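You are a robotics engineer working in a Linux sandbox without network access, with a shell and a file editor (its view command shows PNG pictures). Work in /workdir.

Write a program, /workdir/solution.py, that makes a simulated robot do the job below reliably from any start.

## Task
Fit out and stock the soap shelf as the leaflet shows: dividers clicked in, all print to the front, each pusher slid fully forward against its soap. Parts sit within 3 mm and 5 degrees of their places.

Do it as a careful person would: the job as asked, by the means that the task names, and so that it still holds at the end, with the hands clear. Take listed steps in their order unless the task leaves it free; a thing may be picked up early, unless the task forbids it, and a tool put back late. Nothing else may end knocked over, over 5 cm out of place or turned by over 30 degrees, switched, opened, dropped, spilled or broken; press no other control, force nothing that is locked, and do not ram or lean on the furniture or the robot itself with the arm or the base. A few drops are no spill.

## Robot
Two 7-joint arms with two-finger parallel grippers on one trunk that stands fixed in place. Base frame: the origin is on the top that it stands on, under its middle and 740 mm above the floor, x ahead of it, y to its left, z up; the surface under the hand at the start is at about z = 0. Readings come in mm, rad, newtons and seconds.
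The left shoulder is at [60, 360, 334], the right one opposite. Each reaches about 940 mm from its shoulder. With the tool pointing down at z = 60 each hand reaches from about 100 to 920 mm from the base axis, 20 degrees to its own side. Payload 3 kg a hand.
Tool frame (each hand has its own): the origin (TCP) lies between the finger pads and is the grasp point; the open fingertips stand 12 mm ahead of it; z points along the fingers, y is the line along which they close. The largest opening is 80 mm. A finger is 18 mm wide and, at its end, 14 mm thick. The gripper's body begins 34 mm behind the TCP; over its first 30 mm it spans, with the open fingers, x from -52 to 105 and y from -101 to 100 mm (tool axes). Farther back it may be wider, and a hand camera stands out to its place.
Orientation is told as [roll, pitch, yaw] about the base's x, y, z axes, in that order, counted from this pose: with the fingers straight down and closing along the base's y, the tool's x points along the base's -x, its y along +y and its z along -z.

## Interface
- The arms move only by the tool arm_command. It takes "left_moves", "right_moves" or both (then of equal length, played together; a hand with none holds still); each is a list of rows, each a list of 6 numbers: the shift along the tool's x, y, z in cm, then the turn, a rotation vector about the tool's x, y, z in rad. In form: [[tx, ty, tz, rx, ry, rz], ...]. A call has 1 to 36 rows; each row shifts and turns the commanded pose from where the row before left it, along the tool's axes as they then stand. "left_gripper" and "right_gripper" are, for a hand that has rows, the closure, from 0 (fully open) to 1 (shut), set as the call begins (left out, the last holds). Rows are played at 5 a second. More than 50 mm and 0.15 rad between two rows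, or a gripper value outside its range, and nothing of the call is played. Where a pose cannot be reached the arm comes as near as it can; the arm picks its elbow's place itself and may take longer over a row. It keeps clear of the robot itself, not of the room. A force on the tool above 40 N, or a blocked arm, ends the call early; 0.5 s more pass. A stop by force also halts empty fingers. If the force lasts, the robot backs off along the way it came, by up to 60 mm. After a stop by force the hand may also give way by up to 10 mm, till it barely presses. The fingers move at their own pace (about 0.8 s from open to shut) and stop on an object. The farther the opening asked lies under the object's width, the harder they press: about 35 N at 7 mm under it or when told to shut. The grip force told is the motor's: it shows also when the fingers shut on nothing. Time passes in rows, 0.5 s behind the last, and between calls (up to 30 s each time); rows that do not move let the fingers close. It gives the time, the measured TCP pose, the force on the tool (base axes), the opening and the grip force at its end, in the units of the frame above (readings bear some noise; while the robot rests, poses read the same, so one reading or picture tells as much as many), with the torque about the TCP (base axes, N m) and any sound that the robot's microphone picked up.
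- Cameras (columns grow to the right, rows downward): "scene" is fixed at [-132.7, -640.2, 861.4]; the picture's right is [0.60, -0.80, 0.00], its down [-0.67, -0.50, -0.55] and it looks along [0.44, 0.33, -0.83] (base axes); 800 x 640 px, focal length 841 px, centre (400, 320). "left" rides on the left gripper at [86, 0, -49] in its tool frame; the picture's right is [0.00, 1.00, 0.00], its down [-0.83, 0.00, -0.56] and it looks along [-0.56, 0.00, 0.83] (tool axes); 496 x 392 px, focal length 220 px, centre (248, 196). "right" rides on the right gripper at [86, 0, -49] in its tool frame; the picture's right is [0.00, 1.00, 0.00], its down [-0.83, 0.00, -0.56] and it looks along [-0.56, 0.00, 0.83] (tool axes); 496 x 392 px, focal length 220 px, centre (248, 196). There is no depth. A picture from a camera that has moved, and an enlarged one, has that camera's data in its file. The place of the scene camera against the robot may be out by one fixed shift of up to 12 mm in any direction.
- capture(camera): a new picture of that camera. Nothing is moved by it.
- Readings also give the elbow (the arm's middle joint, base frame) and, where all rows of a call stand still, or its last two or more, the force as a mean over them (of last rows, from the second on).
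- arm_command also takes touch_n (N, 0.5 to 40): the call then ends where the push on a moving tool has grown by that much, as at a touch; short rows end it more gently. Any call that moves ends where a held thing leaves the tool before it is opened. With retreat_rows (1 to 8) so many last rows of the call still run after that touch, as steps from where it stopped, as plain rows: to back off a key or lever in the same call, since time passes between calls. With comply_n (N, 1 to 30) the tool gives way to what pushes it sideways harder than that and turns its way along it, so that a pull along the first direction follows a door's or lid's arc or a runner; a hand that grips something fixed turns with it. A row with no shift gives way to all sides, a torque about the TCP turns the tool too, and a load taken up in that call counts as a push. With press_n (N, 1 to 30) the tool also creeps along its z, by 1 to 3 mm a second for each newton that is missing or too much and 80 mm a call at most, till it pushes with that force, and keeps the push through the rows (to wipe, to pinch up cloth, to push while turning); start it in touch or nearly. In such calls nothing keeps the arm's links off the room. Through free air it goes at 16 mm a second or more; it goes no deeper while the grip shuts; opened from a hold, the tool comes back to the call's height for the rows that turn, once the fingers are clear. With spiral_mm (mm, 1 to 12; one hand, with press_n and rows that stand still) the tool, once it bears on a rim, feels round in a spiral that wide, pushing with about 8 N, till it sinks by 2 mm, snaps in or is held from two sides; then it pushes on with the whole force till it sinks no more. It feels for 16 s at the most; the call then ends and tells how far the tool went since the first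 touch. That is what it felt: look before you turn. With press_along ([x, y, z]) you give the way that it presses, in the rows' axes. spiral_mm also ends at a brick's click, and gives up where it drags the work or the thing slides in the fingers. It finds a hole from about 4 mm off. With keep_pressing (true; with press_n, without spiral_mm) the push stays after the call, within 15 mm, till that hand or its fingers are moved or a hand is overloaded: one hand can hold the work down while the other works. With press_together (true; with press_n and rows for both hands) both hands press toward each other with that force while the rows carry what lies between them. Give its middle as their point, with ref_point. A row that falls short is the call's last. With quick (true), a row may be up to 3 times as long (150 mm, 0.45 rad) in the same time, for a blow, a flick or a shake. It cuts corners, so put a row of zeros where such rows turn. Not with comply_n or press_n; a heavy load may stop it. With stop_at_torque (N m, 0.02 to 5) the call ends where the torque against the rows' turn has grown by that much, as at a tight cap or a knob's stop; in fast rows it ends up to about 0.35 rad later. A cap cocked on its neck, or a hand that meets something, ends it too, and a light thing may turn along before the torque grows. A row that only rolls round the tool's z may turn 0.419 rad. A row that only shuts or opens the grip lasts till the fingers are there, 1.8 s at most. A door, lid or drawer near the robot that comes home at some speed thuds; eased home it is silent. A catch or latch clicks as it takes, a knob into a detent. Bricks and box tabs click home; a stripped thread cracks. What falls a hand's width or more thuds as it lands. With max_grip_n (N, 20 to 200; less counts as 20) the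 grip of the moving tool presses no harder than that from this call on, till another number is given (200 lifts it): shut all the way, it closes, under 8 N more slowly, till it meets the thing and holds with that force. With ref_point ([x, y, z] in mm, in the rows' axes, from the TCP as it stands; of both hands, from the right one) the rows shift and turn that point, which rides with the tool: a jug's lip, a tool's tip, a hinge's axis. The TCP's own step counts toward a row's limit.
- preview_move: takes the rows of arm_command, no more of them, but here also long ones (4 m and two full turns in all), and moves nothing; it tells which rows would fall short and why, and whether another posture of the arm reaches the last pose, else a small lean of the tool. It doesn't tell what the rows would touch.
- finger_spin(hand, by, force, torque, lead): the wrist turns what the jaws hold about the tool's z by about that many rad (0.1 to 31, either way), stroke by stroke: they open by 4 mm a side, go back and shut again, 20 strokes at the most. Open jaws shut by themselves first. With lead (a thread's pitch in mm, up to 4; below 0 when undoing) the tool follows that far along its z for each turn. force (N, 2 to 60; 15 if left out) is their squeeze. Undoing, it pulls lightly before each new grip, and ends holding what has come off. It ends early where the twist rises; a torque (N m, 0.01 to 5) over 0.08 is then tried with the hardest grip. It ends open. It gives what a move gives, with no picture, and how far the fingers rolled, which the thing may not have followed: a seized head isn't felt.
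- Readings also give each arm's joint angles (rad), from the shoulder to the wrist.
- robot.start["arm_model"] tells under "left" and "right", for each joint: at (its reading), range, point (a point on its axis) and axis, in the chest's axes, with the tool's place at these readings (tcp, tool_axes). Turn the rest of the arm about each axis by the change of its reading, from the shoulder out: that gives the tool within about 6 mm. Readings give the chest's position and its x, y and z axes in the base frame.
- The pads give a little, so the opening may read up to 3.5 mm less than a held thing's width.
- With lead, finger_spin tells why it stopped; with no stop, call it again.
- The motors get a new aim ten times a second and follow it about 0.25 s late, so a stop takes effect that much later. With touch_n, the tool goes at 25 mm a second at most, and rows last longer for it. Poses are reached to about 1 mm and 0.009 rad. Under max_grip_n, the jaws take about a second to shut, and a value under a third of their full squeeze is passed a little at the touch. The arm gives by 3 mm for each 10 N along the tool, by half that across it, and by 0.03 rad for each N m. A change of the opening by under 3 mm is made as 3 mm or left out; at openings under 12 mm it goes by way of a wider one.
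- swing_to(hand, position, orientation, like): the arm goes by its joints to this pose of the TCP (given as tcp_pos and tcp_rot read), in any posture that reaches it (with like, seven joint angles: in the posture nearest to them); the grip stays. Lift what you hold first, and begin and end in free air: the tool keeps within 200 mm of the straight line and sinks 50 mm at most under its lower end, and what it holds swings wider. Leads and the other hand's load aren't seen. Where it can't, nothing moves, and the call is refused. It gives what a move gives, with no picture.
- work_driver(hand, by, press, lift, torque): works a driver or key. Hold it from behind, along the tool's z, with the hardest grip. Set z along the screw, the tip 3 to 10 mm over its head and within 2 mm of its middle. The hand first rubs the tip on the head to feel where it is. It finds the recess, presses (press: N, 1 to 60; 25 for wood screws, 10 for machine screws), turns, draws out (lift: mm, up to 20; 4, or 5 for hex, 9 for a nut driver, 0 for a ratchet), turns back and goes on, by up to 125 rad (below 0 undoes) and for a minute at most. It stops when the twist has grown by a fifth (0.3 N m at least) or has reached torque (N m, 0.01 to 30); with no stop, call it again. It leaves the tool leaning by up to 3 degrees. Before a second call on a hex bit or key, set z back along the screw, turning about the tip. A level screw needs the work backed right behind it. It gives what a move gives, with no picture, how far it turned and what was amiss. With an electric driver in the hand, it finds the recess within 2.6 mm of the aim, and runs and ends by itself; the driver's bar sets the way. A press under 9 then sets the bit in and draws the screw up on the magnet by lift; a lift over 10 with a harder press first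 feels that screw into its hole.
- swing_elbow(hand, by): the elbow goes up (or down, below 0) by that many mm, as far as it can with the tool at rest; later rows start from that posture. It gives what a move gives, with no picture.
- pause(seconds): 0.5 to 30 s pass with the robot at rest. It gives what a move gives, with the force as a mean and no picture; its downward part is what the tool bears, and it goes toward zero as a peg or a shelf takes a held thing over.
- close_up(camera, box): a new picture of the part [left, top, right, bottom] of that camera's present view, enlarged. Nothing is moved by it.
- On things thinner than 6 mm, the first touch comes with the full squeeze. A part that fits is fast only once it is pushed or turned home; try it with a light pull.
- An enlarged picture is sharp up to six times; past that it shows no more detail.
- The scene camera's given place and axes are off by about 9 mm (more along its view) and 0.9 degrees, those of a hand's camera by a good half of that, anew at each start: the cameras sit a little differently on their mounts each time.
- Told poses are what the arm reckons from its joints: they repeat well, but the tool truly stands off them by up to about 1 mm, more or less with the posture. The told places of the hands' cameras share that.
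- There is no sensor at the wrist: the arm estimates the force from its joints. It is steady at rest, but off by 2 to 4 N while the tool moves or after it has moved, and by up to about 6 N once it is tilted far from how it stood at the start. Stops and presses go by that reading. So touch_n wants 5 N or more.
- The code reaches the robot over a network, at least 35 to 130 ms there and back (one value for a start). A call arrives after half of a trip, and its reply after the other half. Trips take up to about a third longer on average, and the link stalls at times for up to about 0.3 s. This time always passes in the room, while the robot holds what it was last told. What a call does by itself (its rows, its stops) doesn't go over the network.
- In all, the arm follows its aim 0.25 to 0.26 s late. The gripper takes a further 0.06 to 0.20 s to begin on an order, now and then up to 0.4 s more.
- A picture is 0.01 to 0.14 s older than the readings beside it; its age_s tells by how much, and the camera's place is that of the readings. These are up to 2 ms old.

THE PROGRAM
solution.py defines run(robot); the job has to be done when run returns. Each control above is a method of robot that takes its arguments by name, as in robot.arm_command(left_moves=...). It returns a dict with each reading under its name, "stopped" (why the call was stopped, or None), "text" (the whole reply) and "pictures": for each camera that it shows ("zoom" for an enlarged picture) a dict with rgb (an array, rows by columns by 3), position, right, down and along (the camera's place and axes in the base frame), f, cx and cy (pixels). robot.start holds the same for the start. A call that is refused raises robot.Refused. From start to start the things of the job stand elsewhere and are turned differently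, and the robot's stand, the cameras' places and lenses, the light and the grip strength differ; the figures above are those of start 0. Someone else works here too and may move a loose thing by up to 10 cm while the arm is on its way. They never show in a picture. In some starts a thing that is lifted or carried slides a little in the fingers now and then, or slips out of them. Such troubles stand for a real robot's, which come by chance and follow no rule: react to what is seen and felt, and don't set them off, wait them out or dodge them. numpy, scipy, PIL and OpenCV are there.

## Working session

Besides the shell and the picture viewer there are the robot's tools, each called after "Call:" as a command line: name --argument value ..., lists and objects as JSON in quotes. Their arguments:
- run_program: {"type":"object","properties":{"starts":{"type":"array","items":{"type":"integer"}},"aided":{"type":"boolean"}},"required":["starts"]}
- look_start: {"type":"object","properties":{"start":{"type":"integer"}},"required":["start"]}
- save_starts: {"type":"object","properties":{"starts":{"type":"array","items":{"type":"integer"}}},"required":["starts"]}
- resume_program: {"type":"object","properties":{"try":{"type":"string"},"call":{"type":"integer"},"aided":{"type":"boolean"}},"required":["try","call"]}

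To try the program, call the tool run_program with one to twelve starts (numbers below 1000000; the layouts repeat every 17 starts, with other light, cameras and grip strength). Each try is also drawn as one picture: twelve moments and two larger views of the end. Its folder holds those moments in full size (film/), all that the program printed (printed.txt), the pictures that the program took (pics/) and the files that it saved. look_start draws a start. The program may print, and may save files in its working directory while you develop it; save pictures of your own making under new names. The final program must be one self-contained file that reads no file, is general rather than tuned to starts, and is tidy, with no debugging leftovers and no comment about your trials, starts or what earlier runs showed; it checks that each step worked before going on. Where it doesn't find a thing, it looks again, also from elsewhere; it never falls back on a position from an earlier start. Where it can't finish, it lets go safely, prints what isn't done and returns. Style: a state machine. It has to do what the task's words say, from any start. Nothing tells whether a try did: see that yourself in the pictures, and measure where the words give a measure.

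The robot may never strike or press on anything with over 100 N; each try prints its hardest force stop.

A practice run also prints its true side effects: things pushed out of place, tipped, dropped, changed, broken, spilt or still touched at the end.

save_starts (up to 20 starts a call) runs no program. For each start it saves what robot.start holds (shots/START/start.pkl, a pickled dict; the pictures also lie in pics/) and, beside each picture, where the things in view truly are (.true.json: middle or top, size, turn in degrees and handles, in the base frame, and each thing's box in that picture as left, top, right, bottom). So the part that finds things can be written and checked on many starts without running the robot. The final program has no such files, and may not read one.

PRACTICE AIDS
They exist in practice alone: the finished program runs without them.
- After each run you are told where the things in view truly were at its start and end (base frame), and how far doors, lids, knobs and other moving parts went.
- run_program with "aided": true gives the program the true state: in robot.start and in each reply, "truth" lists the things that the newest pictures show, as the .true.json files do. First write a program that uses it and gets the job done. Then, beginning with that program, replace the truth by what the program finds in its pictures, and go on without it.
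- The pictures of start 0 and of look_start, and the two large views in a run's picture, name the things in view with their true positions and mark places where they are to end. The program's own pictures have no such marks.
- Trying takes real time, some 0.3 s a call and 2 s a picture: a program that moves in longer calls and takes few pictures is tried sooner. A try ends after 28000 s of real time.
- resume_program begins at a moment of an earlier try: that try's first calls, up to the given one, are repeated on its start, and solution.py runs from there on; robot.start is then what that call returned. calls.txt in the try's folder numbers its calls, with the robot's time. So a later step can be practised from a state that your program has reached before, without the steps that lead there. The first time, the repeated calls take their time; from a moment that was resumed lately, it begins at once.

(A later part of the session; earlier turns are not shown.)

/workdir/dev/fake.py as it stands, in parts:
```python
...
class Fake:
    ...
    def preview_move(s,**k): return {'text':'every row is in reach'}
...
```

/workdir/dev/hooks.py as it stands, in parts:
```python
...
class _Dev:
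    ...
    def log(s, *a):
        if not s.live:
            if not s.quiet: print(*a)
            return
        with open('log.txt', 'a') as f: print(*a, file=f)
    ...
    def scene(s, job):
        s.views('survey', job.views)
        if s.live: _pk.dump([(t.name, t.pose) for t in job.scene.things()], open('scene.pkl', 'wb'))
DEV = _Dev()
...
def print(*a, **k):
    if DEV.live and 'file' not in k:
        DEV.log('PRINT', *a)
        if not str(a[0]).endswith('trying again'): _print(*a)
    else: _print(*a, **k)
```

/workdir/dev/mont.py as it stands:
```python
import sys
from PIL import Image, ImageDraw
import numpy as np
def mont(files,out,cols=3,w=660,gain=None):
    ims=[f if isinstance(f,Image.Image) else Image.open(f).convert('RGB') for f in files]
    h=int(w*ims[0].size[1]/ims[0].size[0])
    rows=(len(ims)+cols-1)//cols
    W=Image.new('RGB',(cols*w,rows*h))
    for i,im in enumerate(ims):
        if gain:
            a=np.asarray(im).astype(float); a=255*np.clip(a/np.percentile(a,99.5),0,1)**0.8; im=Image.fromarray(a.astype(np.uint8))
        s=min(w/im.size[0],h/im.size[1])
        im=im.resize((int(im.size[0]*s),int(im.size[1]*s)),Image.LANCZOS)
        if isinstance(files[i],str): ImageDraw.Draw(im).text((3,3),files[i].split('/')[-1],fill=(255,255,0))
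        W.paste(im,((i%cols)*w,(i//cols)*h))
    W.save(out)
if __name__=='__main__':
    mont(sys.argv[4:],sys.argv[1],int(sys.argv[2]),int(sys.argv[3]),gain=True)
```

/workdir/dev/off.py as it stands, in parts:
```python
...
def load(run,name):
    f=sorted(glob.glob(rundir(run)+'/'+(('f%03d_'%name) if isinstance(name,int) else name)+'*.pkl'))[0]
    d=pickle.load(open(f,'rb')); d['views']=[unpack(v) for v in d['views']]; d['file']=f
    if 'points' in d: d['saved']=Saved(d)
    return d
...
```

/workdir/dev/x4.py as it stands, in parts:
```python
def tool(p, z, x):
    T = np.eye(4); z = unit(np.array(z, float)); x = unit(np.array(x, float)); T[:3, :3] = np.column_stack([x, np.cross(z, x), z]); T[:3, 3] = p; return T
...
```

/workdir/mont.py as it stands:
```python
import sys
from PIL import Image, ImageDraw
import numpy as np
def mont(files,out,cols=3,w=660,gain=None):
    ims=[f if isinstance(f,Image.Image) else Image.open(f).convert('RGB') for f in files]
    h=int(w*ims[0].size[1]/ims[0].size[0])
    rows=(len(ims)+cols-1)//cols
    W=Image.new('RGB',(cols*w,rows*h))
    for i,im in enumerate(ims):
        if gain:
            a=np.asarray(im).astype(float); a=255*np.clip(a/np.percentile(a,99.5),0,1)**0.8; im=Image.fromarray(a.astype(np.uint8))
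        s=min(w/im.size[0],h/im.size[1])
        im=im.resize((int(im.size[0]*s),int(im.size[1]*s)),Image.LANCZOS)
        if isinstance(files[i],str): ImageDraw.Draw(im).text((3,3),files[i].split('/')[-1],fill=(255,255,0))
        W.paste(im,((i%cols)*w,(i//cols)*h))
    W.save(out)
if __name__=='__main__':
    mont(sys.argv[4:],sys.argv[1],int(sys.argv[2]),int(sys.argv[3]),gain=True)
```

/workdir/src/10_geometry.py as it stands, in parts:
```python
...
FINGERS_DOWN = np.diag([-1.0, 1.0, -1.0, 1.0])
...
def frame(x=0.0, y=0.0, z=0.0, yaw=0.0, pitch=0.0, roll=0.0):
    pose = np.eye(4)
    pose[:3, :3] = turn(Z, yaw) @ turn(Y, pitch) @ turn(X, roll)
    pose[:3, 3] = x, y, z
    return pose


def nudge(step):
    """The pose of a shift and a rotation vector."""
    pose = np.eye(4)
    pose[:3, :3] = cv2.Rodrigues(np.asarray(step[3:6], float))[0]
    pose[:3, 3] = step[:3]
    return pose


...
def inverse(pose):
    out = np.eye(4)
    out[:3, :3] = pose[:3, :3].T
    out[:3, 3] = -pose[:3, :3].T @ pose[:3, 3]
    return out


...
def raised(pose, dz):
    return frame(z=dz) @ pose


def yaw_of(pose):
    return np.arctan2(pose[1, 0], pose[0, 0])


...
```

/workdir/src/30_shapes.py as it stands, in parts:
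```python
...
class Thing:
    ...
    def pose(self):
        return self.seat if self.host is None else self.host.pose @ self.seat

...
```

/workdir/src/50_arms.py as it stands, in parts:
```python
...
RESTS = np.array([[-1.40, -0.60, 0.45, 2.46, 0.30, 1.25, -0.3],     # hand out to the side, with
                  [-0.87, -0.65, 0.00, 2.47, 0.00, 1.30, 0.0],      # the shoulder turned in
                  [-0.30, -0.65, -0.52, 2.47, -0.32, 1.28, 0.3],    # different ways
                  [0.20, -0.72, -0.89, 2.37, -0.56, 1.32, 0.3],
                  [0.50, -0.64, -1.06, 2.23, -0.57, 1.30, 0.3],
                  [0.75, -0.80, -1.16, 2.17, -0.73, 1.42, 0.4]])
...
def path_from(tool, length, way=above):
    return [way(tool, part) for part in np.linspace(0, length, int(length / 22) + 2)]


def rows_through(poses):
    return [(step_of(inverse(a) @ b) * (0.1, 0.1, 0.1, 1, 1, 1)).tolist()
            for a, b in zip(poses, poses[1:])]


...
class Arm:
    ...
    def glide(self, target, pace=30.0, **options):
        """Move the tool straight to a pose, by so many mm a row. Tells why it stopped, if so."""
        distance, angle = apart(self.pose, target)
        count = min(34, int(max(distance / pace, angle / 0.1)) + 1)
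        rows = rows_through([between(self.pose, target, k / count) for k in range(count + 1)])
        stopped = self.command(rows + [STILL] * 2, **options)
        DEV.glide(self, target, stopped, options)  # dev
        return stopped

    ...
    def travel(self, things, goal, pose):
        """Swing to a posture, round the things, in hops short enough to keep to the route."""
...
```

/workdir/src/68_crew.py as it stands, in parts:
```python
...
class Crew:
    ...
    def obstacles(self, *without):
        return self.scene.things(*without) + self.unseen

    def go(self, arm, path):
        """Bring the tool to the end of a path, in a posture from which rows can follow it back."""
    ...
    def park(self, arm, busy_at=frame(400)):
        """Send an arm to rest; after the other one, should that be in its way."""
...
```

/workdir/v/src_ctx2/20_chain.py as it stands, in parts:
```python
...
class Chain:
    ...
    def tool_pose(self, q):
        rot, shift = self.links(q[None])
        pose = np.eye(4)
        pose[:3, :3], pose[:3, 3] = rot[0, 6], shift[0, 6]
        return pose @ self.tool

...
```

```bash
cd /workdir; sed -n '1395,1466p' runs/030_start4/log.txt | cut -c1-420; cat src/20_chain.py
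```

```text
== hold  call 1606 t=2378 real=1260
   TRUE ocean ticket d [ 0.2 -0.1  1.8] tilt 90 believed 90.1 
   fit 244 held ocean ticket sup 0.75 n 211 d [ 0.01 -0.36 -0.87] [  5.7 -16.3  -1.3]
  onward [('left', 'Z/y o5 l0 a0', 6, 61)]
== hand_over  call 1607 t=2378 real=1261
   meetings 15 [3.7, 4.0, 6.2, 3.8, 3.0, 3.6, 5.3, 5.2, 7.4, 4.0, 5.8, 5.1]
    swing r [304.  93. 453.] [ 2.25 -1.05 -1.17  2.46 -0.01  0.49  0.49] dq 0.07  
    swing r [293. 139. 341.] [ 2.55 -1.41 -1.53  2.38 -0.    0.5   1.26] dq 0.06  
    swing l [253. 194. 552.] [ 0.1  -1.25  0.45  2.43  0.06  1.51 -0.15] dq 0.52  
   fit 245 offered ocean ticket sup 0.65 n 245 d [-0.71  0.17  2.2 ] [-2.4 17.4 -8.6]
    glide l [250.3 132.7 425.4] err [-0.5  0.2  0.3] [7. 0. 4.] F [-0.  1.  2.] w 68.2  
   fit 246 offered ocean ticket sup 0.69 n 218 d [-0.16  0.36  0.39] [0.1 4.8 1. ]
    glide l [267.9 139.1 382.7] err [ 0.2 -0.4 -0.1] [-3. -5. -3.] F [-0.  2.  3.] w 68.2  
    glide l [272.9 140.8 370.8] err [-0.3 -0.   0.3] [-6.  9. -3.] F [-1.  1.  2.] w 68.2 {'touch_n': 7} 
   closed 51.1 [-0.8  1.9  2.7] [ 0.19  0.09 -0.34  0.01  0.    0.  ]
    glide r [351.5  71.8 354.3] err [-0.7 -0.5 -0.4] [0. 0. 0.] F [-1. -2. -0.] w 59.3  
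    swing r [ 428. -667.  371.] [ 0.75 -0.8  -1.16  2.17 -0.73  1.42  0.4 ] dq 0.06  
== hold  call 1626 t=2414 real=1280
   TRUE ocean ticket d [ 0.9 -0.4 -1.3] tilt 24 believed 23.6 
   fit 247 held ocean ticket sup 0.89 n 234 d [-0.45  0.33 -0.32] [-6.5  4.3 -4.3]
   fit 248 wide ocean ticket sup 0.97 n 234 d [-0.38  0.3  -0.29] [-5.9  5.6 -4.9]
== carry  call 1627 t=2414 real=1280
   preview left hand would fall short: row 1, 2, 3 (row 1: the arm would meet the robot's body; short by 11.0 mm and 0.0 rad; no clear posture reaches the last pose from here; it does with the tool turned by [-0
   preview left hand would fall short: row 1, 2, 3 (row 1: the arm would meet the robot's body; short by 9.0 mm and 0.0 rad; no clear posture reaches the last pose from here; it does with the tool turned by [-0.
    swing l [ 208. -147.  370.] [ 0.89  0.01  0.38  1.93  0.05  1.36 -1.32] dq 0.06  
    swing l [-125.  219.  606.] [ 0.66 -1.17  0.34  2.06  0.84  2.58 -0.86] dq 1.03  
    swing l [  88. -120.  379.] [ 1.63 -0.26 -0.22  2.25  0.34  1.13 -1.1 ] dq 0.05  
    swing l [ 180. -109.  128.] [ 1.63  0.22 -0.32  2.38  0.26  0.65 -1.7 ] dq 0.08  
    swing l [ 182. -265.  114.] [ 1.62  0.58 -0.25  1.87  0.2   0.73 -1.89] dq 0.06  
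   preview left hand would fall short: row 1, 2, 3 (row 1: the arm would meet the robot's body; short by 8.0 mm and 0.0 rad; no clear posture reaches the last pose from here; it does with the tool turned by [-0.
== hold  call 1641 t=2434 real=1290
   TRUE ocean ticket d [ 1.2 -0.1 -0.5] tilt 1 believed 0.1 
   fit 249 held ocean ticket sup 0.96 n 229 d [-0.18  0.03  0.05] [1.1 4.9 1.2]
    swing l [180.  40. 166.] [-0.02 -1.17  1.41  2.78  1.27  1.25 -2.8 ] dq 0.09  
    glide l [180.   40.   55.7] err [ 0.1  0.2 -0. ] [-0. -3.  2.] F [-1.  0.  2.] w 51.1  
    glide l [180.1  40.2  35.7] err [0.3 0.1 4.9] [0. 0. 0.] F [-1.  1.  3.] w 51.1 {'touch_n': 7} stopped in row 5 (left hand): TOUCH
TROUBLE the ocean ticket cannot be put in as it is held
PRINT the ocean ticket cannot be put in as it is held; trying again
== recover  call 1649 t=2448 real=1298
    glide l [180.4  40.3  70.5] err [-0.5 -0.5  0.2] [0. 0. 0.] F [-2.  1.  1.] w 68.2  
    glide l [179.9  39.8 139.1] err [0.3 0.  0.2] [ 2. -0.  0.] F [-1. -0.  2.] w 68.2  
== next_step  call 1651 t=2452 real=1299
== search  call 1651 t=2452 real=1299
    swing l [248. -22. 246.] [ 0.16 -0.18  0.91  2.39  0.24  1.13 -2.97] dq 0.05  
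refused it found no way there; n l [ 0.   -0.3   1.38  2.43  0.03  1.38 -1.75] [ 0.05 -0.8   1.3   2.49  0.63  1.37 -0.99] other [ 0.71 -0.74 -1.15  2.18 -0.68  1.39  0.36] room 47 gap 154 [15, 2]
    swing l [220.  87. 249.] [-0.18 -1.26  1.07  2.79  1.11  1.58 -1.74] dq 0.08  
    swing l [248. 103. 246.] [-0.36 -1.28  1.08  2.79  1.18  1.66 -2.45] dq 0.09  
   hunt [(0.36, 0.78), (0.35, 0.77), (0.35, 0.74), (0.33, 0.71), (0.35, 0.77), (0.02, 0.49)]
   fit 250 hunt sup 0.78 n 1146 d [-1.62 -0.19 -0.48] [ 57.5 -89.9  19.4]
   orient ocean ticket [1.    nan  nan 0.22] [0]
   TRUE ocean ticket d [ 12.2  10.1 -16.1] tilt 90 believed 45.8 OFF
  found ocean ticket (array([184.1,  37. ,  12.1]), -34.5)
   fit 251 review rose soap sup 0.89 n 657 d [-0.18 -0.91  0.6 ] [ 1.  26.3 15.2]
   fit 252 review rose soap sup 0.90 n 517 d [ 1.67 -2.23  0.53] [  4.1 -22.   -6.1]
   fit 253 review front stop sup 0.90 n 380 d [ 1.24 -1.76 -0.28] [15.3  3.8 18.4]
   fit 254 review rose ticket sup 0.85 n 761 d [ 0.99 -1.75  0.21] [9.5 5.7 9.4]
    swing l [239.  80. 220.] [-0.32 -1.25  1.18  2.78  1.27  1.59 -2.4 ] dq 0.09  
    swing l [105.  78. 277.] [ 0.51 -1.59  1.06  2.93  0.99  1.44  0.3 ] dq 0.05  
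refused it found no way there; n l [ 0.39 -1.49  1.06  2.88  0.85  1.4   0.61] [ 0.   -1.28  1.36  2.58  0.98  1.38  1.4 ] other [ 0.71 -0.74 -1.15  2.17 -0.68  1.39  0.36] room 42 gap 140 [22, 2]
refused it found no way there; n l [ 0.31 -1.42  1.05  2.81  1.1   1.43  1.1 ] [ 0.   -1.28  1.36  2.58  0.98  1.38  1.4 ] other [ 0.71 -0.74 -1.15  2.18 -0.68  1.39  0.36] room 42 gap 140 [22, 2]
refused it found no way there; n l [ 0.31 -1.42  1.05  2.81  1.1   1.43  1.1 ] [ 0.   -1.42  1.01  2.45  0.89  1.31  1.21] other [ 0.71 -0.74 -1.15  2.18 -0.68  1.39  0.36] room 48 gap 140 [22, 2]
    swing l [172.  51. 271.] [-0.01 -1.29  0.98  2.82  1.23  1.59  1.26] dq 0.05  
refused it found no way there; n l [ 0.03 -1.24  0.96  2.83  1.2   1.54  1.28] [ 0.   -1.28  1.36  2.58  0.98  1.38  1.4 ] other [ 0.71 -0.74 -1.15  2.17 -0.68  1.39  0.36] room 42 gap 140 [22, 2]
    swing l [127. -25. 319.] [-0.02 -1.31  1.01  2.61  1.26  1.67  1.41] dq 0.06  
refused it found no way there; n l [ 0.02 -1.25  1.    2.61  1.23  1.61  1.43] [-0.04 -1.22  1.12  2.37  1.03  1.53  1.32] other [ 0.71 -0.74 -1.15  2.18 -0.68  1.39  0.36] room 53 gap 86 [22, 2]
refused it found no way there; n l [ 0.02 -1.25  1.    2.61  1.23  1.61  1.43] [ 0.11 -0.93  1.31  2.61  0.73  1.13  1.6 ] other [ 0.71 -0.74 -1.15  2.18 -0.68  1.39  0.36] room 53 gap 140 [22, 2]
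refused it found no way there; n l [-0.06 -1.21  0.96  2.68  0.86  1.31  1.54] [ 0.11 -0.93  1.31  2.61  0.73  1.13  1.6 ] other [ 0.71 -0.74 -1.15  2.18 -0.68  1.39  0.36] room 53 gap 140 [22, 2]
refused it found no way there; n l [ 0.08 -0.85  1.16  2.51  0.74  1.11  1.37] [ 0.11 -0.93  1.31  2.61  0.73  1.13  1.6 ] other [ 0.71 -0.74 -1.15  2.18 -0.68  1.39  0.36] room 53 gap 140 [22, 2]
    swing l [217. -10. 241.] [ 0.88 -0.22  0.25  2.52  0.16  1.02 -2.09] dq 0.05  
    swing l [239.   0. 220.] [ 1.   -0.13  0.07  2.5   0.11  1.03 -2.88] dq 0.07  
   hunt [(0.49, 0.89), (0.49, 0.89), (0.49, 0.89), (0.49, 0.89), (0.49, 0.89), (0.07, 0.26), (0.09, 0.37)]
   fit 255 hunt sup 0.89 n 1140 d [ 0.62 -0.52 -0.06] [ 14.2 -54.3  -9. ]

# -------------------------------------------------------------------------------- kinematics

def angle_about(axis, a, b):
    return np.arctan2(np.cross(a, b) @ axis, (a * b).sum(-1) - (a @ axis) * (b @ axis))


def two_turns(outer, inner, a, b, branch):
    """Angles about two crossing axes that carry the vectors a to b; NaN where there are none."""
    c = outer @ inner
    p, q = b @ outer, a @ inner
    u, v = (p - c * q) / (1 - c * c), (q - c * p) / (1 - c * c)
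    w2 = ((a * a).sum(-1) - u * u - v * v - 2 * u * v * c) / (1 - c * c)
    w = branch * np.sqrt(np.where(w2 >= 0, w2, np.nan))
    middle = u[:, None] * outer + v[:, None] * inner + w[:, None] * np.cross(outer, inner)
    return angle_about(outer, middle, b), angle_about(inner, a, middle)


class Chain:
    """One arm's joints, and its links as a set of balls. Works on many postures at once."""

    def __init__(self, start, side):
        model = start['arm_model'][side]
        chest = np.array(start['chest axes'], float).T
        origin = np.array(start['chest position'], float)
        self.at = np.array(model['at'])
        self.low, self.high = np.array(model['range']).T
        self.point = np.array(model['point']) @ chest.T + origin
        self.axis = unit(np.array(model['axis']) @ chest.T)
        self.tool = np.eye(4)
        self.tool[:3, :3] = orthonormal(chest @ np.array(model['tool_axes']).T)
        self.tool[:3, 3] = chest @ model['tcp'] + origin
        self.shoulder = self.point[1]
        s, e, w, f = self.point[[1, 3, 4, 6]]
        a = self.axis.copy()
        a[0::2] *= np.sign(a[0] @ Z)
        balls = [(0, s - 72 * a[1], 58), (0, s - 40 * a[1] - 75 * Z, 58),
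                 (1, s + 72 * a[1], 58), (1, s + 40 * a[1] + 75 * a[2], 58),
                 (1, s + 160 * a[2], 58), (2, s + 240 * a[2], 60),
                 (2, e + 55 * a[3], 62), (3, e - 55 * a[3], 62), (3, w - 300 * a[4], 60),
                 (4, w - 230 * a[4], 56), (4, w - 160 * a[4] + 55 * a[5], 48),
                 (4, w - 85 * a[4] + 85 * a[5], 42), (4, w + 80 * a[5], 52), (4, w, 52),
                 (5, f - 140 * a[6], 50), (5, f - 90 * a[6], 47), (6, f - 38 * a[6], 47)]
        self.ball_link = np.array([b[0] for b in balls])
        self.ball_centre = np.array([b[1] for b in balls])
        self.ball_radius = np.array([b[2] for b in balls], float)

    def links(self, q):
        """How each link has moved since the model's posture: rotations and shifts."""
        rot, shift = np.tile(np.eye(3), (len(q), 1, 1)), np.zeros((len(q), 3))
        rots, shifts = [], []
        for j in range(7):
            joint = turn(self.axis[j], q[:, j] - self.at[j])
            shift = shift + times(rot, self.point[j] - joint @ self.point[j])
            rot = rot @ joint
            rots.append(rot)
            shifts.append(shift)
        return np.stack(rots, 1), np.stack(shifts, 1)

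    def tool_pose(self, q):
        rot, shift = self.links(q[None])
        pose = np.eye(4)
        pose[:3, :3], pose[:3, 3] = rot[0, 6], shift[0, 6]
        return pose @ self.tool

    def balls(self, q, on_tool):
        """Centres and radii of the arm's balls, followed by those given in the tool frame."""
        rot, shift = self.links(q)
        link = np.r_[self.ball_link, np.full(len(on_tool), 6)]
        centre = np.r_[self.ball_centre, apply(self.tool, on_tool[:, :3])]
        return times(rot[:, link], centre) + shift[:, link], np.r_[self.ball_radius, on_tool[:, 3]]

    def solve(self, pose, count=120):
        """All postures that reach a pose, for so many angles of the last joint."""
        s, e, w, k = self.point[1], self.point[3], self.point[4], self.axis
        last = np.linspace(self.low[6], self.high[6], count) - self.at[6]
        moved = pose @ inverse(self.tool)
        undo = turn(k[6], -last)
        rot = moved[:3, :3] @ undo
        shift = apply(moved, self.point[6] - undo @ self.point[6])
        fore, upper = w - e, s - e
        cos = fore @ fore + upper @ upper - ((rot @ w + shift - s) ** 2).sum(1)
        cos /= 2 * np.linalg.norm(fore) * np.linalg.norm(upper)
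        t4 = angle_about(k[3], fore, upper) - np.arccos(np.where(abs(cos) <= 1, cos, np.nan))
        elbow = turn(k[3], t4)
        found = []
        for wrist, shoulder in itertools.product((1, -1), repeat=2):
            t5, t6 = two_turns(k[4], k[5], times(rot.swapaxes(1, 2), s - shift) - w,
                               times(elbow.swapaxes(1, 2), upper) - fore, wrist)
            arm = rot @ (elbow @ turn(k[4], t5) @ turn(k[5], t6)).swapaxes(1, 2)
            t1, t2 = two_turns(k[0], k[1], np.tile(k[2], (count, 1)), arm @ k[2], shoulder)
            rest = (turn(k[0], t1) @ turn(k[1], t2)).swapaxes(1, 2) @ arm
            t3 = angle_about(k[2], k[3], rest @ k[3])
            found.append(np.column_stack([t1, t2, t3, t4, t5, t6, last]) + self.at)
        q = np.concatenate(found)
        q = q[np.isfinite(q).all(1)]
        middle = (self.low + self.high) / 2
        q = (q - middle + np.pi) % (2 * np.pi) - np.pi + middle
        return q[self.slack(q).min(1) > 0]

    def slack(self, q):
        return np.minimum(q - self.low, self.high - q)

    def follow(self, q, pose):
        """The postures that rows lead to from q, by the least motion, and which of them arrive."""
        for _ in range(6):
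            rot, shift = self.links(q)
            tip = rot[:, 6] @ self.tool[:3, 3] + shift[:, 6]
            off = pose[:3, :3] @ (rot[:, 6] @ self.tool[:3, :3]).swapaxes(1, 2)
            error = np.c_[(pose[:3, 3] - tip) / 1000, (off - off.swapaxes(1, 2))[:, (2, 0, 1), (1, 2, 0)] / 2]
            if abs(error).max() < 2e-4:
                break
            axes = times(rot, self.axis)
            levers = tip[:, None] - times(rot, self.point) - shift
            jac = np.concatenate([np.cross(axes, levers) / 1000, axes], 2)
            square = jac.swapaxes(1, 2) @ jac + 1e-5 * np.eye(6)
            q = q + (jac @ np.linalg.solve(square, error[..., None]))[..., 0]
        return q, abs(error).max(1) < 1e-3
```

```bash
cd /workdir; ls runs/030_start4 | grep -v -e '^f[0-9]' -e '^s[0-9]' -e '^v_' | head; grep -n preview runs/030_start4/calls.txt | tail -2 | cut -c1-600; cat dev/t32.py; ls dev; ls runs/030_start4 | grep '^s' | sed -n '95,150p' | tr '\n' ' '
```

```text
calls.txt
end_truth.pkl
film
film.png
log.txt
pics
printed.txt
scene.pkl
solution.py
start.pkl
3557:3557 5729.1 s preview_move
3562:3562 5736.6 s preview_move
from t9 import *
lay=int(sys.argv[1]); fl='ocean'
job=setup(lay); blind(job); sc=job.scene
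for step in job.steps[:4]:
    for pl in step: pl.fill(next(p for p in sc.parts if pl.takes(p) and p.host is not sc.shelf),sc.shelf)
job.next_step(); pushed(job); job.next_step()
pl=next(p for p in itertools.chain(*job.steps) if p.name==fl+' ticket'); part=next(p for p in sc.parts if pl.takes(p))
P=job.planner(part,pl); L,R=job.arms
for g in grips(TICKET):
    if g.label.startswith(('Z/Y','Z/y')) and g.label.endswith('a0') and P.fit('give',g) and abs(g.kind[-1])<11:
        tool=P.poses['give']@g.tool; print(g.label,P.fit('give',g)[2],[None if P.leg('give',a,g) is None else round(P.leg('give',a,g).cost,1) for a in (L,R)],end=' ')
        sp=Space(R,P.things,R.balls(g.wide,TICKET,inverse(g.tool)),L.rest_for(tool)); o=[]
        for h in (0,20,40,60,90,120):
            q=R.chain.solve(raised(tool,h)); 
            if len(q): 
                r=sp.room(q,hand=False); s=R.chain.slack(q).min(1); k=np.argmax(np.minimum(r/100,s)); o.append('%d/%.2f'%(r[k],s[k]))
            else: o.append('-')
        print(o, q[k] if len(q) else '', [len(sp.postures(path_from(tool,h))[1]) for h in(31,61,113)])
brief.sh
ed.py
fake.py
hooks.py
meas.py
mont.py
off.py
show.py
snap.py
t1.py
t10.py
t11.py
t12.py
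t13.py
t14.py
t2.py
t20.py
t21.py
t22.py
t23.py
t24.py
t25.py
t26.py
t27.py
t28.py
t29.py
t3.py
t30.py
t31.py
t32.py
t33.py
t34.py
t4.py
t5.py
t6.py
t7.py
t8.py
t9.py
x1.py
x2.py
x3.py
x4.py
x5.py
x6.py
x7.py
x8.py
s0501_next_step.pkl s0505_grasp.pkl s0512_hold.pkl s0513_carry.pkl s0516_insert.pkl s0526_release.pkl s0530_approach.pkl s0530_choose.pkl s0530_next_step.pkl s0538_grasp.pkl s0545_hold.pkl s0546_carry.pkl s0570_insert.pkl s0579_release.pkl s0583_next_step.pkl s0583_push.pkl s0597_next_step.pkl s0597_push.pkl s0608_next_step.pkl s0608_push.pkl s0619_approach.pkl s0619_choose.pkl s0619_next_step.pkl s0628_grasp.pkl s0635_hold.pkl s0636_carry.pkl s0642_insert.pkl s0653_release.pkl s0657_approach.pkl s0657_choose.pkl s0657_next_step.pkl s0673_grasp.pkl s0680_hold.pkl s0681_hand_over.pkl s0703_hold.pkl s0704_hand_over.pkl s0726_hold.pkl s0727_hand_over.pkl s0754_hold.pkl s0755_carry.pkl s0761_hold.pkl s0768_recover.pkl s0770_next_step.pkl s0770_search.pkl s0808_approach.pkl s0808_choose.pkl s0808_next_step.pkl s0817_grasp.pkl s0824_hold.pkl s0825_carry.pkl s0837_hold.pkl s0845_recover.pkl s0847_next_step.pkl s0847_search.pkl s0893_approach.pkl s0893_choose.pkl 
```

```bash
cd /workdir; cat dev/off.py dev/show.py dev/fake.py; cat build.py
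```

```text
import pickle,time,json,glob,os,sys
for _f in sorted(glob.glob('/workdir/src/*.py'))+['/workdir/dev/hooks.py']: exec(compile(open(_f).read(),_f,'exec'))
from PIL import Image, ImageDraw
from mont import mont
LAY=json.load(open('/workdir/v/layouts.json'))
def unpack(d):
    c=Camera.__new__(Camera); c.mount=d['mount']; c.table=d['table']; c.drawn=frame(86.0, 0.0, -49.0, pitch=-0.5975) @ frame(yaw=np.pi / 2)
    v=View.__new__(View); v.camera=c; v.rgb=d['rgb']; v.hands=d['hands']; v.tool=d['tool']; v.f=d['f']; v.centre=d['centre']; v.size=np.array(v.rgb.shape[1::-1]); v.cache={}
    return v
class Saved:
    def __init__(s,d): s.points,s.ways,s.own=d['points'],d['ways'],d['own']
    def placed(s,p): return [(p@a,b) for a,b in s.own]
def rundir(r):
    if os.path.isdir('/workdir/runs/'+r): return '/workdir/runs/'+r
    return sorted(glob.glob('/workdir/runs/%s*'%r))[-1] if not os.path.isdir(r) else r
def load(run,name):
    f=sorted(glob.glob(rundir(run)+'/'+(('f%03d_'%name) if isinstance(name,int) else name)+'*.pkl'))[0]
    d=pickle.load(open(f,'rb')); d['views']=[unpack(v) for v in d['views']]; d['file']=f
    if 'points' in d: d['saved']=Saved(d)
    return d
def gray(a,s=1): return Image.fromarray(np.uint8(np.clip(a*255*s,0,255))).convert('RGB')
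def draw(v,items,up=2,blocks=(),label='',every=1):
    a=v.rgb.astype(float); a=255*np.clip(a/np.percentile(a,99.5),0,1)**0.7
    im=Image.fromarray(a.astype(np.uint8)).resize((a.shape[1]*up,a.shape[0]*up),Image.BICUBIC); d=ImageDraw.Draw(im)
    B=list(blocks)+[x for s,p in items for x in s.placed(p)]
    for k,(s,p) in enumerate(items):
        px,ok=v.sees(apply(p,s.points[::every]),B)
        for u in (px[ok]+.5)*up-.5: d.rectangle([u[0]-.6,u[1]-.6,u[0]+.6,u[1]+.6],fill=[(255,0,0),(0,255,255),(255,0,255)][k%3])
    d.text((4,4),label,fill=(255,255,0))
    return im
from off import *
run=sys.argv[1]; cols=int(sys.argv[2]); w=int(sys.argv[3]); ims=[]
for a in sys.argv[4:]:
    k,_,j=a.partition(':'); ds=[load(run,int(x)) for x in k.split('+')]; d=ds[0]
    for i,v in enumerate(d['views']):
        if j=='' or str(i) in j: ims.append(draw(v,[(e['saved'],e['pose']) for e in ds],2 if w>500 else 1,d['blocks'] if len(ds)==1 else (),os.path.basename(d['file'])))
mont(ims,'/workdir/v/a.png',cols,w)
from off import *
class Fake:
    stop_at=0
    class Refused(Exception): pass
    def __init__(s,lay):
        s.start=pickle.load(open(f'/workdir/shots/{lay}/start.pkl','rb'))
        s.ch={h:Chain(s.start,h) for h in('left','right')}; s.q={h:np.array(s.start[h+'_joint angles']) for h in s.ch}; s.w={h:80. for h in s.ch}; s.hops=0; s.dist=0
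    def reply(s):
        r={'text':'','stopped':None,'time_s':0}
        for h in s.ch:
            T=s.ch[h].tool_pose(s.q[h]); r[h+'_joint angles']=s.q[h]; r[h+'_gripper_width']=s.w[h]; r[h+'_ft_force']=[0,0,0]
            r[h+'_tcp_pos']=T[:3,3]; r[h+'_tcp_rot']=Rotation.from_matrix((T@FINGERS_DOWN)[:3,:3]).as_euler('xyz')
        return r
    def preview_move(s,**k): return {'text':'every row is in reach'}
    def swing_to(s,hand,position,orientation,like):
        s.hops+=1; s.dist+=np.linalg.norm(s.q[hand]-like); s.q[hand]=np.array(like); return s.reply()
    def arm_command(s,**k):
        for h in s.ch:
            if h+'_gripper' in k: s.w[h]=max(s.stop_at,80*(1-k[h+'_gripper']))
            T=s.ch[h].tool_pose(s.q[h])
            for r in k.get(h+'_moves',[]):
                T=T@nudge(np.array(r)*(10,10,10,1,1,1)); s.q[h]=s.ch[h].follow(s.q[h][None],T)[0][0]
        return s.reply()
import glob,sys,re
final=len(sys.argv)>1 and sys.argv[1]=='final'
parts=[open(f).read() for f in sorted(glob.glob('/workdir/src/*.py'))]
if final:
    s=''.join(l for l in ''.join(parts).splitlines(True) if not l.rstrip().endswith('# dev'))
else:
    s=''.join(parts)+open('/workdir/dev/hooks.py').read()+'\n'+'\n'.join(sys.argv[1:])+'\n'
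compile(s,'solution.py','exec'); open('/workdir/solution.py','w').write(s); print(len(s.splitlines()),'lines')
```

```bash
cd /workdir; awk '/== carry  call 755/,/== recover  call 768/' runs/030_start4/log.txt | cut -c1-330; awk '/== carry  call 825/,/== recover  call 845/' runs/030_start4/log.txt | cut -c1-330; sed -n '738,750p' runs/030_start4/calls.txt; awk '/== carry  call 755/{exit} /^refused/{n++} END{print n}' runs/030_start4/log.txt; cd dev; python3 t32.py 4 2>&1 | tail -12 | cut -c1-220
```

```text
== carry  call 755 t=1179 real=687
    swing r [ 428. -667.  371.] [ 0.75 -0.8  -1.16  2.17 -0.73  1.42  0.4 ] dq 0.07  
    swing l [179.  -7. 206.] [ 1.49 -0.1  -0.2   2.5  -0.12  1.08 -2.67] dq 0.07  
   preview left hand would fall short: row 2, 3 (row 2: the arm would meet the robot's body; short by 9.0 mm and 0.0 rad; no clear posture reaches the last pose from here; it does with the tool turned by [-0.262
== hold  call 761 t=1191 real=693
   TRUE ocean ticket d [ 1.7 -0.5 -1. ] tilt 1 believed 0.2 
   fit 139 held ocean ticket sup 0.89 n 227 d [-0.16 -0.06 -0.3 ] [ 5.5  3.8 -1.9]
    glide l [260.    0.   55.5] err [-1.2 -0.1  0.2] [-3.  5. -5.] F [-1.  2.  1.] w 51.1  
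    glide l [258.8  -0.1  35.5] err [ 0.6 -0.5  5.3] [0. 0. 0.] F [-1.  2.  0.] w 51.1 {'touch_n': 7} stopped in row 6 (left hand): TOUCH
TROUBLE the ocean ticket cannot be put in as it is held
PRINT the ocean ticket cannot be put in as it is held; trying again
== recover  call 768 t=1202 real=700
== carry  call 825 t=1298 real=744
    swing r [ 428. -667.  371.] [ 0.75 -0.8  -1.16  2.17 -0.73  1.42  0.4 ] dq 0.06  
    swing l [ 219. -119.  233.] [ 1.15 -0.05  0.1   2.47  0.    0.55 -1.86] dq 0.15  
   preview left hand would fall short: row 1, 2, 3 (row 1: the arm would meet the robot's body; short by 9.0 mm and 0.0 rad; no clear posture reaches the last pose from here; it does with the tool turned by [-0.
   preview left hand would fall short: row 1, 2, 3 (row 1: the arm would meet the robot's body; short by 11.0 mm and 0.0 rad; no clear posture reaches the last pose from here; it does with the tool turned by [-0
    swing l [ 182. -265.  112.] [ 1.7   0.59 -0.34  1.88  0.27  0.72 -1.94] dq 0.06  
   preview left hand would fall short: row 1, 2, 3 (row 1: the arm would meet the robot's body; short by 11.0 mm and 0.0 rad; no clear posture reaches the last pose from here; it does with the tool turned by [-0
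== hold  call 837 t=1313 real=753
   TRUE ocean ticket d [ 1.9 -0.4 -1.2] tilt 1 believed 0.0 
   fit 155 held ocean ticket sup 0.87 n 227 d [-0.1   0.06 -0.04] [ 0.   0.4 -0.2]
    swing l [180.  40. 164.] [-0.02 -1.16  1.41  2.78  1.27  1.24 -2.79] dq 0.09  
    glide l [180.   40.   54.3] err [-0.5 -0.3  0.2] [ 5.  3. -0.] F [-2.  1.  0.] w 51.1  
    glide l [179.5  39.7  34.4] err [-0.2  0.3  5.2] [0. 0. 0.] F [-1.  0.  1.] w 51.1 {'touch_n': 7} stopped in row 5 (left hand): TOUCH
TROUBLE the ocean ticket cannot be put in as it is held
PRINT the ocean ticket cannot be put in as it is held; trying again
== recover  call 845 t=1328 real=761
738 1175.7 s swing_to
739 1177.6 s swing_to
740 1179.3 s swing_to
741 1179.4 s close_up
742 1181.6 s swing_to
743 1183.5 s swing_to
744 1185.7 s swing_to
745 1188.9 s swing_to
746 1190.8 s swing_to
747 1191.0 s preview_move
748 1191.5 s close_up
749 1195.3 s swing_to
750 1196.4 s swing_to
14
Z/Y o9 l-10 a0 0 [None, None] ['3/0.02', '-41/0.00', '-', '-', '-', '7/0.01'] [ 1.   -0.46  0.01  3.03  2.84 -0.5  -1.87] [0, 0, 0]
Z/y o9 l10 a0 0 [None, None] ['3/0.02', '-41/0.00', '-', '-', '-', '6/0.01'] [ 0.19 -0.56  0.45  3.03 -2.85 -0.5   0.35] [0, 0, 0]
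Z/y o5 l0 a0 6 [np.float64(5.2), None] ['30/0.10', '18/0.09', '-9/0.01', '9/0.07', '18/0.07', '-']  [0, 0, 0]
Z/Y o5 l-5 a0 5 [None, None] ['6/0.06', '-23/0.00', '19/0.03', '20/0.03', '18/0.03', '8/0.02'] [ 1.11 -0.44 -0.21  2.99  2.83 -0.55 -1.96] [0, 0, 0]
Z/y o5 l5 a0 0 [None, None] ['15/0.06', '-24/0.01', '19/0.03', '20/0.03', '14/0.03', '19/0.02'] [ 0.11 -0.5   0.44  2.99 -2.83 -0.55  0.25] [0, 0, 0]
Z/y o4 l0 a0 5 [np.float64(5.0), None] ['30/0.10', '14/0.09', '-7/0.01', '9/0.07', '18/0.07', '-']  [0, 0, 0]
Z/Y o5 l-10 a0 0 [None, None] ['-6/0.00', '-39/0.00', '-', '-', '-', '5/0.01'] [ 1.02 -0.48 -0.01  3.03  2.84 -0.52 -1.87] [0, 0, 0]
Z/y o5 l10 a0 0 [None, None] ['-7/0.00', '-39/0.00', '-', '-', '-', '8/0.01'] [ 0.19 -0.58  0.45  3.03 -2.85 -0.52  0.35] [0, 0, 0]
Z/Y o4 l-5 a0 4 [None, None] ['16/0.06', '-15/0.00', '19/0.03', '20/0.03', '18/0.03', '20/0.02'] [ 0.12 -0.5   0.43  2.99 -2.84 -0.56 -2.88] [0, 0, 0]
Z/y o4 l5 a0 0 [None, None] ['15/0.06', '-16/0.00', '19/0.03', '20/0.03', '14/0.03', '19/0.02'] [ 0.11 -0.5   0.43  2.99 -2.83 -0.56  0.25] [0, 0, 0]
Z/Y o4 l-10 a0 0 [None, None] ['-12/0.00', '-38/0.00', '-', '-', '-', '5/0.01'] [ 1.02 -0.48 -0.01  3.03  2.83 -0.52 -1.87] [0, 0, 0]
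Z/y o4 l10 a0 0 [None, None] ['-12/0.00', '-38/0.00', '-', '-', '-', '8/0.01'] [ 0.19 -0.58  0.45  3.03 -2.85 -0.52  0.35] [0, 0, 0]
```

```bash
cd /workdir; cat > dev/x9.py <<'EOF'
def probe(job):
    L,R=job.arms; part=job.part; goal=job.scene.shelf.pose@job.place.seat; tool=goal@inverse(part.seat)
    job.park(R,goal)
    DEV.log('tool',tool[:3,3],tool[:3,0])
    def pv(poses):
        return job.arms[0].robot.preview_move(left_moves=rows_through([L.pose,*poses]))['text'].replace('\n',' | ')
    top=raised(tool,70)
    DEV.log('go',job.go(L,[top]),L.q)
    low=raised(tool,5)
    DEV.log('straight',pv(path_from(low,65)[-2::-1])[:700])
    for dx,dy in((5,0),(10,0),(20,0),(30,0),(0,10),(0,20),(0,40),(0,-20)):
        DEV.log('shift',dx,dy,pv([frame(dx,dy)@p for p in path_from(low,65)[::-1]])[:130])
    for ax in range(3):
        for a in (-.2,-.1,-.05,.05,.1,.2):
            DEV.log('turn',ax,a,pv([p@nudge(np.r_[0,0,0,np.eye(3)[ax]*a]) for p in path_from(low,65)[::-1]])[:130])
    for q in ([1.2,-.9,-1.3,2.1,-.9,1.5,.4],[1.6,-1.0,-1.5,2.1,-1.,1.5,.4],RESTS[4],RESTS[3],RESTS[2],RESTS[1],RESTS[0],[-1.6,.2,0,1.8,0,1.1,0],[-2.2,.0,.5,2.,0,1.1,0]):
        q=np.array(q,float)
        job.go(L,[frame(330,0,330)@frame(yaw=yaw_of(L.pose@FINGERS_DOWN))@FINGERS_DOWN])
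        ok=R.travel(job.obstacles(),q,R.chain.tool_pose(q))
        DEV.log('right',q,ok,R.q)
        try:
            if job.go(L,[raised(tool,110)]): DEV.log('  straight',L.q,pv(path_from(low,105)[-2::-1])[:200])
            else: DEV.log('  no go', pv([raised(low,105),low])[:300])
        except Trouble as e: DEV.log(e)
    raise SystemError
EOF
python3 build.py "$(cat dev/x9.py)" "DEV.opts=dict(resume='/workdir/runs/030_start4/s0755_carry.pkl',script=probe)"
```

```text
2534 lines
```

Call:
resume_program --try "030_start4" --call 741 --aided true

```text
start 4: the program crashed; ended at 1231 s after 62 calls; force stops 0; side effects: ps ticket blue is still touched; picture: runs/031_start4/film.png
truly, at the start (base frame, mm): front stop middle [273.0, -568.0, 27.0], turned -94.0 degrees; rose soap ticket middle [193.0, -563.0, 21.0], turned -94.0 degrees; rose soap box middle [94.0, -22.0, 44.0], turned -69.0 degrees; rose soap box middle [448.0, -151.0, 44.0], turned 131.0 degrees; front stop middle [313.0, -571.0, 27.0], turned -94.0 degrees; lemon soap ticket middle [233.0, -566.0, 21.0], turned -94.0 degrees; lemon soap box middle [282.0, 248.0, 44.0], turned 13.0 degrees; front stop middle [353.0, -574.0, 27.0], turned -94.0 degrees; ocean soap ticket middle [153.0, -560.0, 21.0], turned -94.0 degrees; ocean soap box middle [410.0, 244.0, 44.0], turned 101.0 degrees; offer sign middle [423.0, 81.0, 82.0], turned -97.0 degrees; divider middle [343.0, -366.0, 30.0], turned -99.0 degrees; divider middle [338.0, -401.0, 30.0], turned -99.0 degrees; divider middle [332.0, -437.0, 30.0], turned -99.0 degrees; divider middle [327.0, -472.0, 30.0], turned -99.0 degrees; leaflet middle [600.0, -186.0, 133.0], turned -93.0 degrees
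truly, at the end (base frame, mm): front stop middle [223.0, -200.0, 35.0], turned -90.0 degrees; rose soap box middle [244.0, -135.0, 60.0], turned -90.0 degrees; front stop middle [222.0, -266.0, 35.0], turned -90.0 degrees; lemon soap ticket middle [233.0, -565.0, 21.0], turned -96.0 degrees; lemon soap box middle [276.0, -198.0, 60.0], turned -90.0 degrees; lemon soap box middle [244.0, -199.0, 60.0], turned -90.0 degrees; front stop middle [223.0, -134.0, 35.0], turned -90.0 degrees; ocean soap ticket middle [331.0, 0.0, 306.0], turned -91.0 degrees; ocean soap box middle [276.0, -266.0, 60.0], turned -90.0 degrees; ocean soap box middle [244.0, -267.0, 60.0], turned -90.0 degrees; offer sign middle [423.0, 81.0, 82.0], turned -97.0 degrees; divider middle [300.0, -167.0, 38.0], turned -90.0 degrees; divider middle [300.0, -101.0, 38.0], turned -90.0 degrees; divider middle [300.0, -299.0, 38.0], turned -90.0 degrees; divider middle [300.0, -233.0, 38.0], turned -90.0 degrees; sign holder middle [422.0, 81.0, 16.0], turned -97.0 degrees
truly, parts that move: right pusher slides from 0 (shut) to 118 (open) mm: -0 at the start, -0 to 58 on the way, 58 at the end; middle pusher slides from 0 (shut) to 118 (open) mm: -0 at the start, -0 to 58 on the way, 58 at the end; left pusher slides from 0 (shut) to 118 (open) mm: -0 at the start, -0 to 58 on the way, 58 at the end
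Traceback (most recent call last):
  File "solution.py", line 2492, in run
    if 'script' in DEV.opts: return DEV.opts['script'](job)
                                    ~~~~~~~~~~~~~~~~~~^^^^^
  File "solution.py", line 2533, in probe
    raise SystemError
SystemError
```

```bash
cd /workdir; grep -v -e '^refused' -e '^ *swing' runs/031_start4/log.txt | cut -c1-700
```

```text
tool [ 183.37 -266.33   51.87] [ 1.   -0.01 -0.01]
go True [ 1.32  0.54  0.06  1.88 -0.03  0.71 -1.75]
straight left hand would fall short: row 3 (row 3: the arm would meet the robot's body; short by 20.0 mm and 0.0 rad; no clear posture reaches the last pose from here; it does with the tool turned by [-0.262, 0.0, 0.0] rad about the base axes)
shift 5 0 every row is in reach
shift 10 0 every row is in reach
shift 20 0 every row is in reach
shift 30 0 every row is in reach
shift 0 10 left hand would fall short: row 4 (row 4: the arm would meet the robot's body; short by 16.0 mm and 0.0 rad; no clear posture reac
shift 0 20 left hand would fall short: row 4 (row 4: the arm would meet the robot's body; short by 7.0 mm and 0.0 rad; no clear posture reach
shift 0 40 every row is in reach
shift 0 -20 left hand would fall short: row 2, 3, 4 (row 2: the arm would meet the robot's body; short by 7.0 mm and 0.0 rad; no clear posture
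turn 0 -0.2 every row is in reach
turn 0 -0.1 left hand would fall short: row 4 (row 4: the arm would meet the robot's body; short by 8.0 mm and 0.0 rad; no clear posture reach
turn 0 -0.05 left hand would fall short: row 4 (row 4: the arm would meet the robot's body; short by 15.0 mm and 0.0 rad; no clear posture reac
turn 0 0.05 left hand would fall short: row 3, 4 (row 3: the arm would meet the robot's body; short by 11.0 mm and 0.0 rad; no clear posture r
turn 0 0.1 left hand would fall short: row 2, 3, 4 (row 2: the arm would meet the robot's body; short by 8.0 mm and 0.0 rad; no clear posture
turn 0 0.2 left hand would fall short: row 2, 3, 4 (row 2: the arm would meet the robot's body; short by 11.0 mm and 0.0 rad; no clear postur
turn 1 -0.2 every row is in reach
turn 1 -0.1 every row is in reach
turn 1 -0.05 every row is in reach
turn 1 0.05 left hand would fall short: row 3, 4 (row 3: the arm would meet the robot's body; short by 20.0 mm and 0.0 rad; no clear posture r
turn 1 0.1 left hand would fall short: row 2, 3, 4 (row 2: the arm would meet the robot's body; short by 11.0 mm and 0.0 rad; no clear postur
turn 1 0.2 left hand would fall short: row 2, 3, 4 (row 2: the arm would meet the robot's body; short by 19.0 mm and 0.0 rad; no clear postur
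turn 2 -0.2 left hand would fall short: row 2, 3, 4 (row 2: the arm would meet the robot's body; short by 7.0 mm and 0.0 rad; no clear posture
turn 2 -0.1 left hand would fall short: row 2, 3, 4 (row 2: the arm would meet the robot's body; short by 4.0 mm and 0.0 rad; no clear posture
turn 2 -0.05 every row is in reach
turn 2 0.05 left hand would fall short: row 2, 3, 4 (row 2: the arm would meet the robot's body; short by 9.0 mm and 0.0 rad; no clear posture
turn 2 0.1 left hand would fall short: row 2, 3, 4 (row 2: the arm would meet the robot's body; short by 16.0 mm and 0.0 rad; no clear postur
turn 2 0.2 left hand would fall short: row 2, 3, 4 (row 2: the arm would meet the robot's body; short by 18.0 mm and 0.0 rad; no clear postur
right [ 1.2 -0.9 -1.3  2.1 -0.9  1.5  0.4] True [ 1.19 -0.88 -1.3   2.1  -0.89  1.49  0.39]
  no go left hand would fall short: row 1, 2 (row 1: the arm would meet the other arm; short by 34.0 mm and 0.0 rad; no clear posture reaches the last pose from here; it does with the tool turned by [-0.262, 0.0, 0.0] rad about the base axes)
right [ 1.6 -1.  -1.5  2.1 -1.   1.5  0.4] True [ 1.59 -0.94 -1.52  2.11 -0.96  1.46  0.38]
  no go left hand would fall short: row 1, 2 (row 1: the arm would meet the other arm; short by 68.0 mm and 0.0 rad; no clear posture reaches the last pose from here; it does with the tool turned by [-0.262, 0.0, 0.0] rad about the base axes)
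right [ 0.5  -0.64 -1.06  2.23 -0.57  1.3   0.3 ] True [ 0.5  -0.65 -1.06  2.23 -0.57  1.31  0.3 ]
  straight [ 1.3   0.47  0.08  1.88 -0.04  0.79 -1.75] left hand would fall short: row 4, 5 (row 4: the arm would meet the robot's body; short by 4.0 mm and 0.0 rad; no clear posture reaches the last pose from here; it does with the tool turned by [-0.262
right [ 0.2  -0.72 -0.89  2.37 -0.56  1.32  0.3 ] True [ 0.2  -0.72 -0.89  2.37 -0.56  1.32  0.3 ]
  no go left hand would fall short: row 2 (row 2: the arm would meet the robot's body; short by 38.0 mm and 0.0 rad; no clear posture reaches the last pose from here; it does with the tool turned by [-0.262, 0.0, 0.0] rad about the base axes)
right [-0.3  -0.65 -0.52  2.47 -0.32  1.28  0.3 ] True [-0.29 -0.66 -0.53  2.47 -0.33  1.28  0.3 ]
  no go left hand would fall short: row 1, 2 (row 1: the arm would meet the other arm; short by 12.0 mm and 0.0 rad; no clear posture reaches the last pose from here; it does with the tool turned by [-0.262, 0.0, 0.0] rad about the base axes)
right [-0.87 -0.65  0.    2.47  0.    1.3   0.  ] True [-0.84 -0.65 -0.03  2.47 -0.01  1.3   0.02]
  no go left hand would fall short: row 1, 2 (row 1: the arm would meet the other arm; short by 71.0 mm and 0.0 rad; no clear posture reaches the last pose from here; it does with the tool turned by [-0.262, 0.0, 0.0] rad about the base axes)
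right [-1.4  -0.6   0.45  2.46  0.3   1.25 -0.3 ] True [-1.34 -0.58  0.4   2.46  0.27  1.24 -0.27]
  no go left hand would fall short: row 1, 2 (row 1: the arm would meet the other arm; short by 85.0 mm and 0.0 rad; no clear posture reaches the last pose from here; it does with the tool turned by [-0.262, 0.0, 0.0] rad about the base axes)
right [-1.6  0.2  0.   1.8  0.   1.1  0. ] True [-1.63  0.2   0.03  1.8  -0.01  1.1   0.  ]
  no go left hand would fall short: row 1, 2 (row 1: the arm would meet the other arm; short by 45.0 mm and 0.0 rad; no clear posture reaches the last pose from here; it does with the tool turned by [-0.262, 0.0, 0.0] rad about the base axes)
right [-2.2  0.   0.5  2.   0.   1.1  0. ] True [-1.97  0.    0.27  2.    0.    1.1  -0.  ]
  no go left hand would fall short: row 2 (row 2: the arm would meet the robot's body; short by 29.0 mm and 0.0 rad; no clear posture reaches the last pose from here; it does with the tool turned by [-0.262, 0.0, 0.0] rad about the base axes)
```

```bash
cd /workdir; cat > dev/ends.py <<'EOF'
import pickle,glob,sys,numpy as np
for f in sorted(glob.glob('/workdir/runs/%s*/end_truth.pkl'%(sys.argv[1] if len(sys.argv)>1 else ''))):
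    T=pickle.load(open(f,'rb')); D=[t for t in T if 'divider' in t['name'] and t['centre'][2]>35]
    if not D: continue
    x0=np.mean([t['centre'][0] for t in D]); o=[]
    for key,dx in(('ticket',-116.1),('front stop',-77.3),('offer sign',83),('box',None)):
        for t in sorted([t for t in T if key in t['name'] and 'centre' in t],key=lambda t:t['centre'][1]):
            if dx is not None: o.append('%s %+.1f/%s'%(key[:2],t['centre'][0]-x0-dx,t['tilt']))
    print(f.split('/')[-2],x0,' '.join(o))
print([t for t in T if 'sign' in t['name'] or 'ticket' in t['name']][:3])
EOF
python3 dev/ends.py; grep -h VERDICT runs/030*/log.txt | cut -c1-300
```

```text
030_start13 349.0 ti +1.1/4 ti +1.1/2 ti +1.1/3 fr -0.7/0 fr -0.7/0 fr +0.3/0 of +1.0/0
030_start16 349.0 ti +2.1/8 ti +1.1/7 ti +1.1/8 fr -0.7/2 fr +0.3/0 fr -0.7/0 of +1.0/1
030_start3 350.0 ti +0.1/0 ti +1.1/4 ti +0.1/0 fr -0.7/3 fr +0.3/0 fr +1.3/5 of +0.0/0
030_start4 300.0 ti +49.1/0 ti +0.1/0 ti +10.1/90 fr +0.3/0 fr +0.3/0 of +40.0/1
030_start6 300.3333333333333 ti +33.8/0 ti +2.8/21 ti +1.8/8 fr -0.0/0 fr -0.0/0 fr -0.0/0 of -7.3/1
030_start9 350.0 ti +157.1/90 ti -70.9/0 ti +8.1/0 fr -0.7/4 fr -0.7/0 fr -0.7/3 of +16.0/1
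[{'name': 'rose soap ticket', 'centre': [391.0, -361.0, 1.0], 'size': [52.0, 3.0, 33.0], 'yaw': -97.0, 'tilt': 90, 'foot_top_z': [0.0, 3.0]}, {'name': 'lemon soap ticket', 'centre': [242.0, -247.0, 21.0], 'size': [52.0, 3.0, 33.0], 'yaw': -80.0, 'tilt': 0, 'foot_top_z': [4.0, 37.0]}, {'name': 'ocean soap ticket', 'centre': [163.0, -261.0, 21.0], 'size': [52.0, 3.0, 33.0], 'yaw': -80.0, 'tilt': 0, 'foot_top_z': [4.0, 37.0]}]
VERDICT ['divider ?', 'ocean ticket [ 1.4 -1.3  0.5] tilt 4 yaw 0']
VERDICT ['divider ?', 'rose ticket [ 0.6  0.5 -0.5] tilt 8 yaw -0', 'ocean ticket [ 1.3 -0.5 -0.5] tilt 8 yaw -0', 'lemon ticket [ 0.4 -0.5 -0.5] tilt 7 yaw -0']
VERDICT ['divider ?', 'front stop [ 1.3 -0.7  0. ] tilt 5 yaw -0', 'lemon ticket [ 0.8 -0.5  0.5] tilt 4 yaw -0']
VERDICT ['divider [ 2.6 -0.1  0. ] tilt 0 yaw 1', 'divider [ 3.4 -0.1  0. ] tilt 0 yaw 1', 'front stop ?', 'front stop [ 2.6 -0.9  0. ] tilt 0 yaw 1', 'front stop [3.3 0.1 0. ] tilt 0 yaw 1', 'first ocean soap [ 3.  -1.7  0. ] tilt 0 yaw 1', 'second rose soap [ 1.6 -2.3  0. ] tilt 0 yaw 1', 'second 
VERDICT ['divider ?', 'rose ticket [ 1.4 -0.6 -0.5] tilt 8 yaw 0', 'ocean ticket [ 2.4 17.4  7.5] tilt 21 yaw -3', 'lemon ticket ?', 'sign ?']
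VERDICT ['divider ?', 'front stop [-0.4 -0.1  0. ] tilt 4 yaw 0', 'rose ticket ?', 'ocean ticket ?', 'lemon ticket ?', 'sign ?']
```

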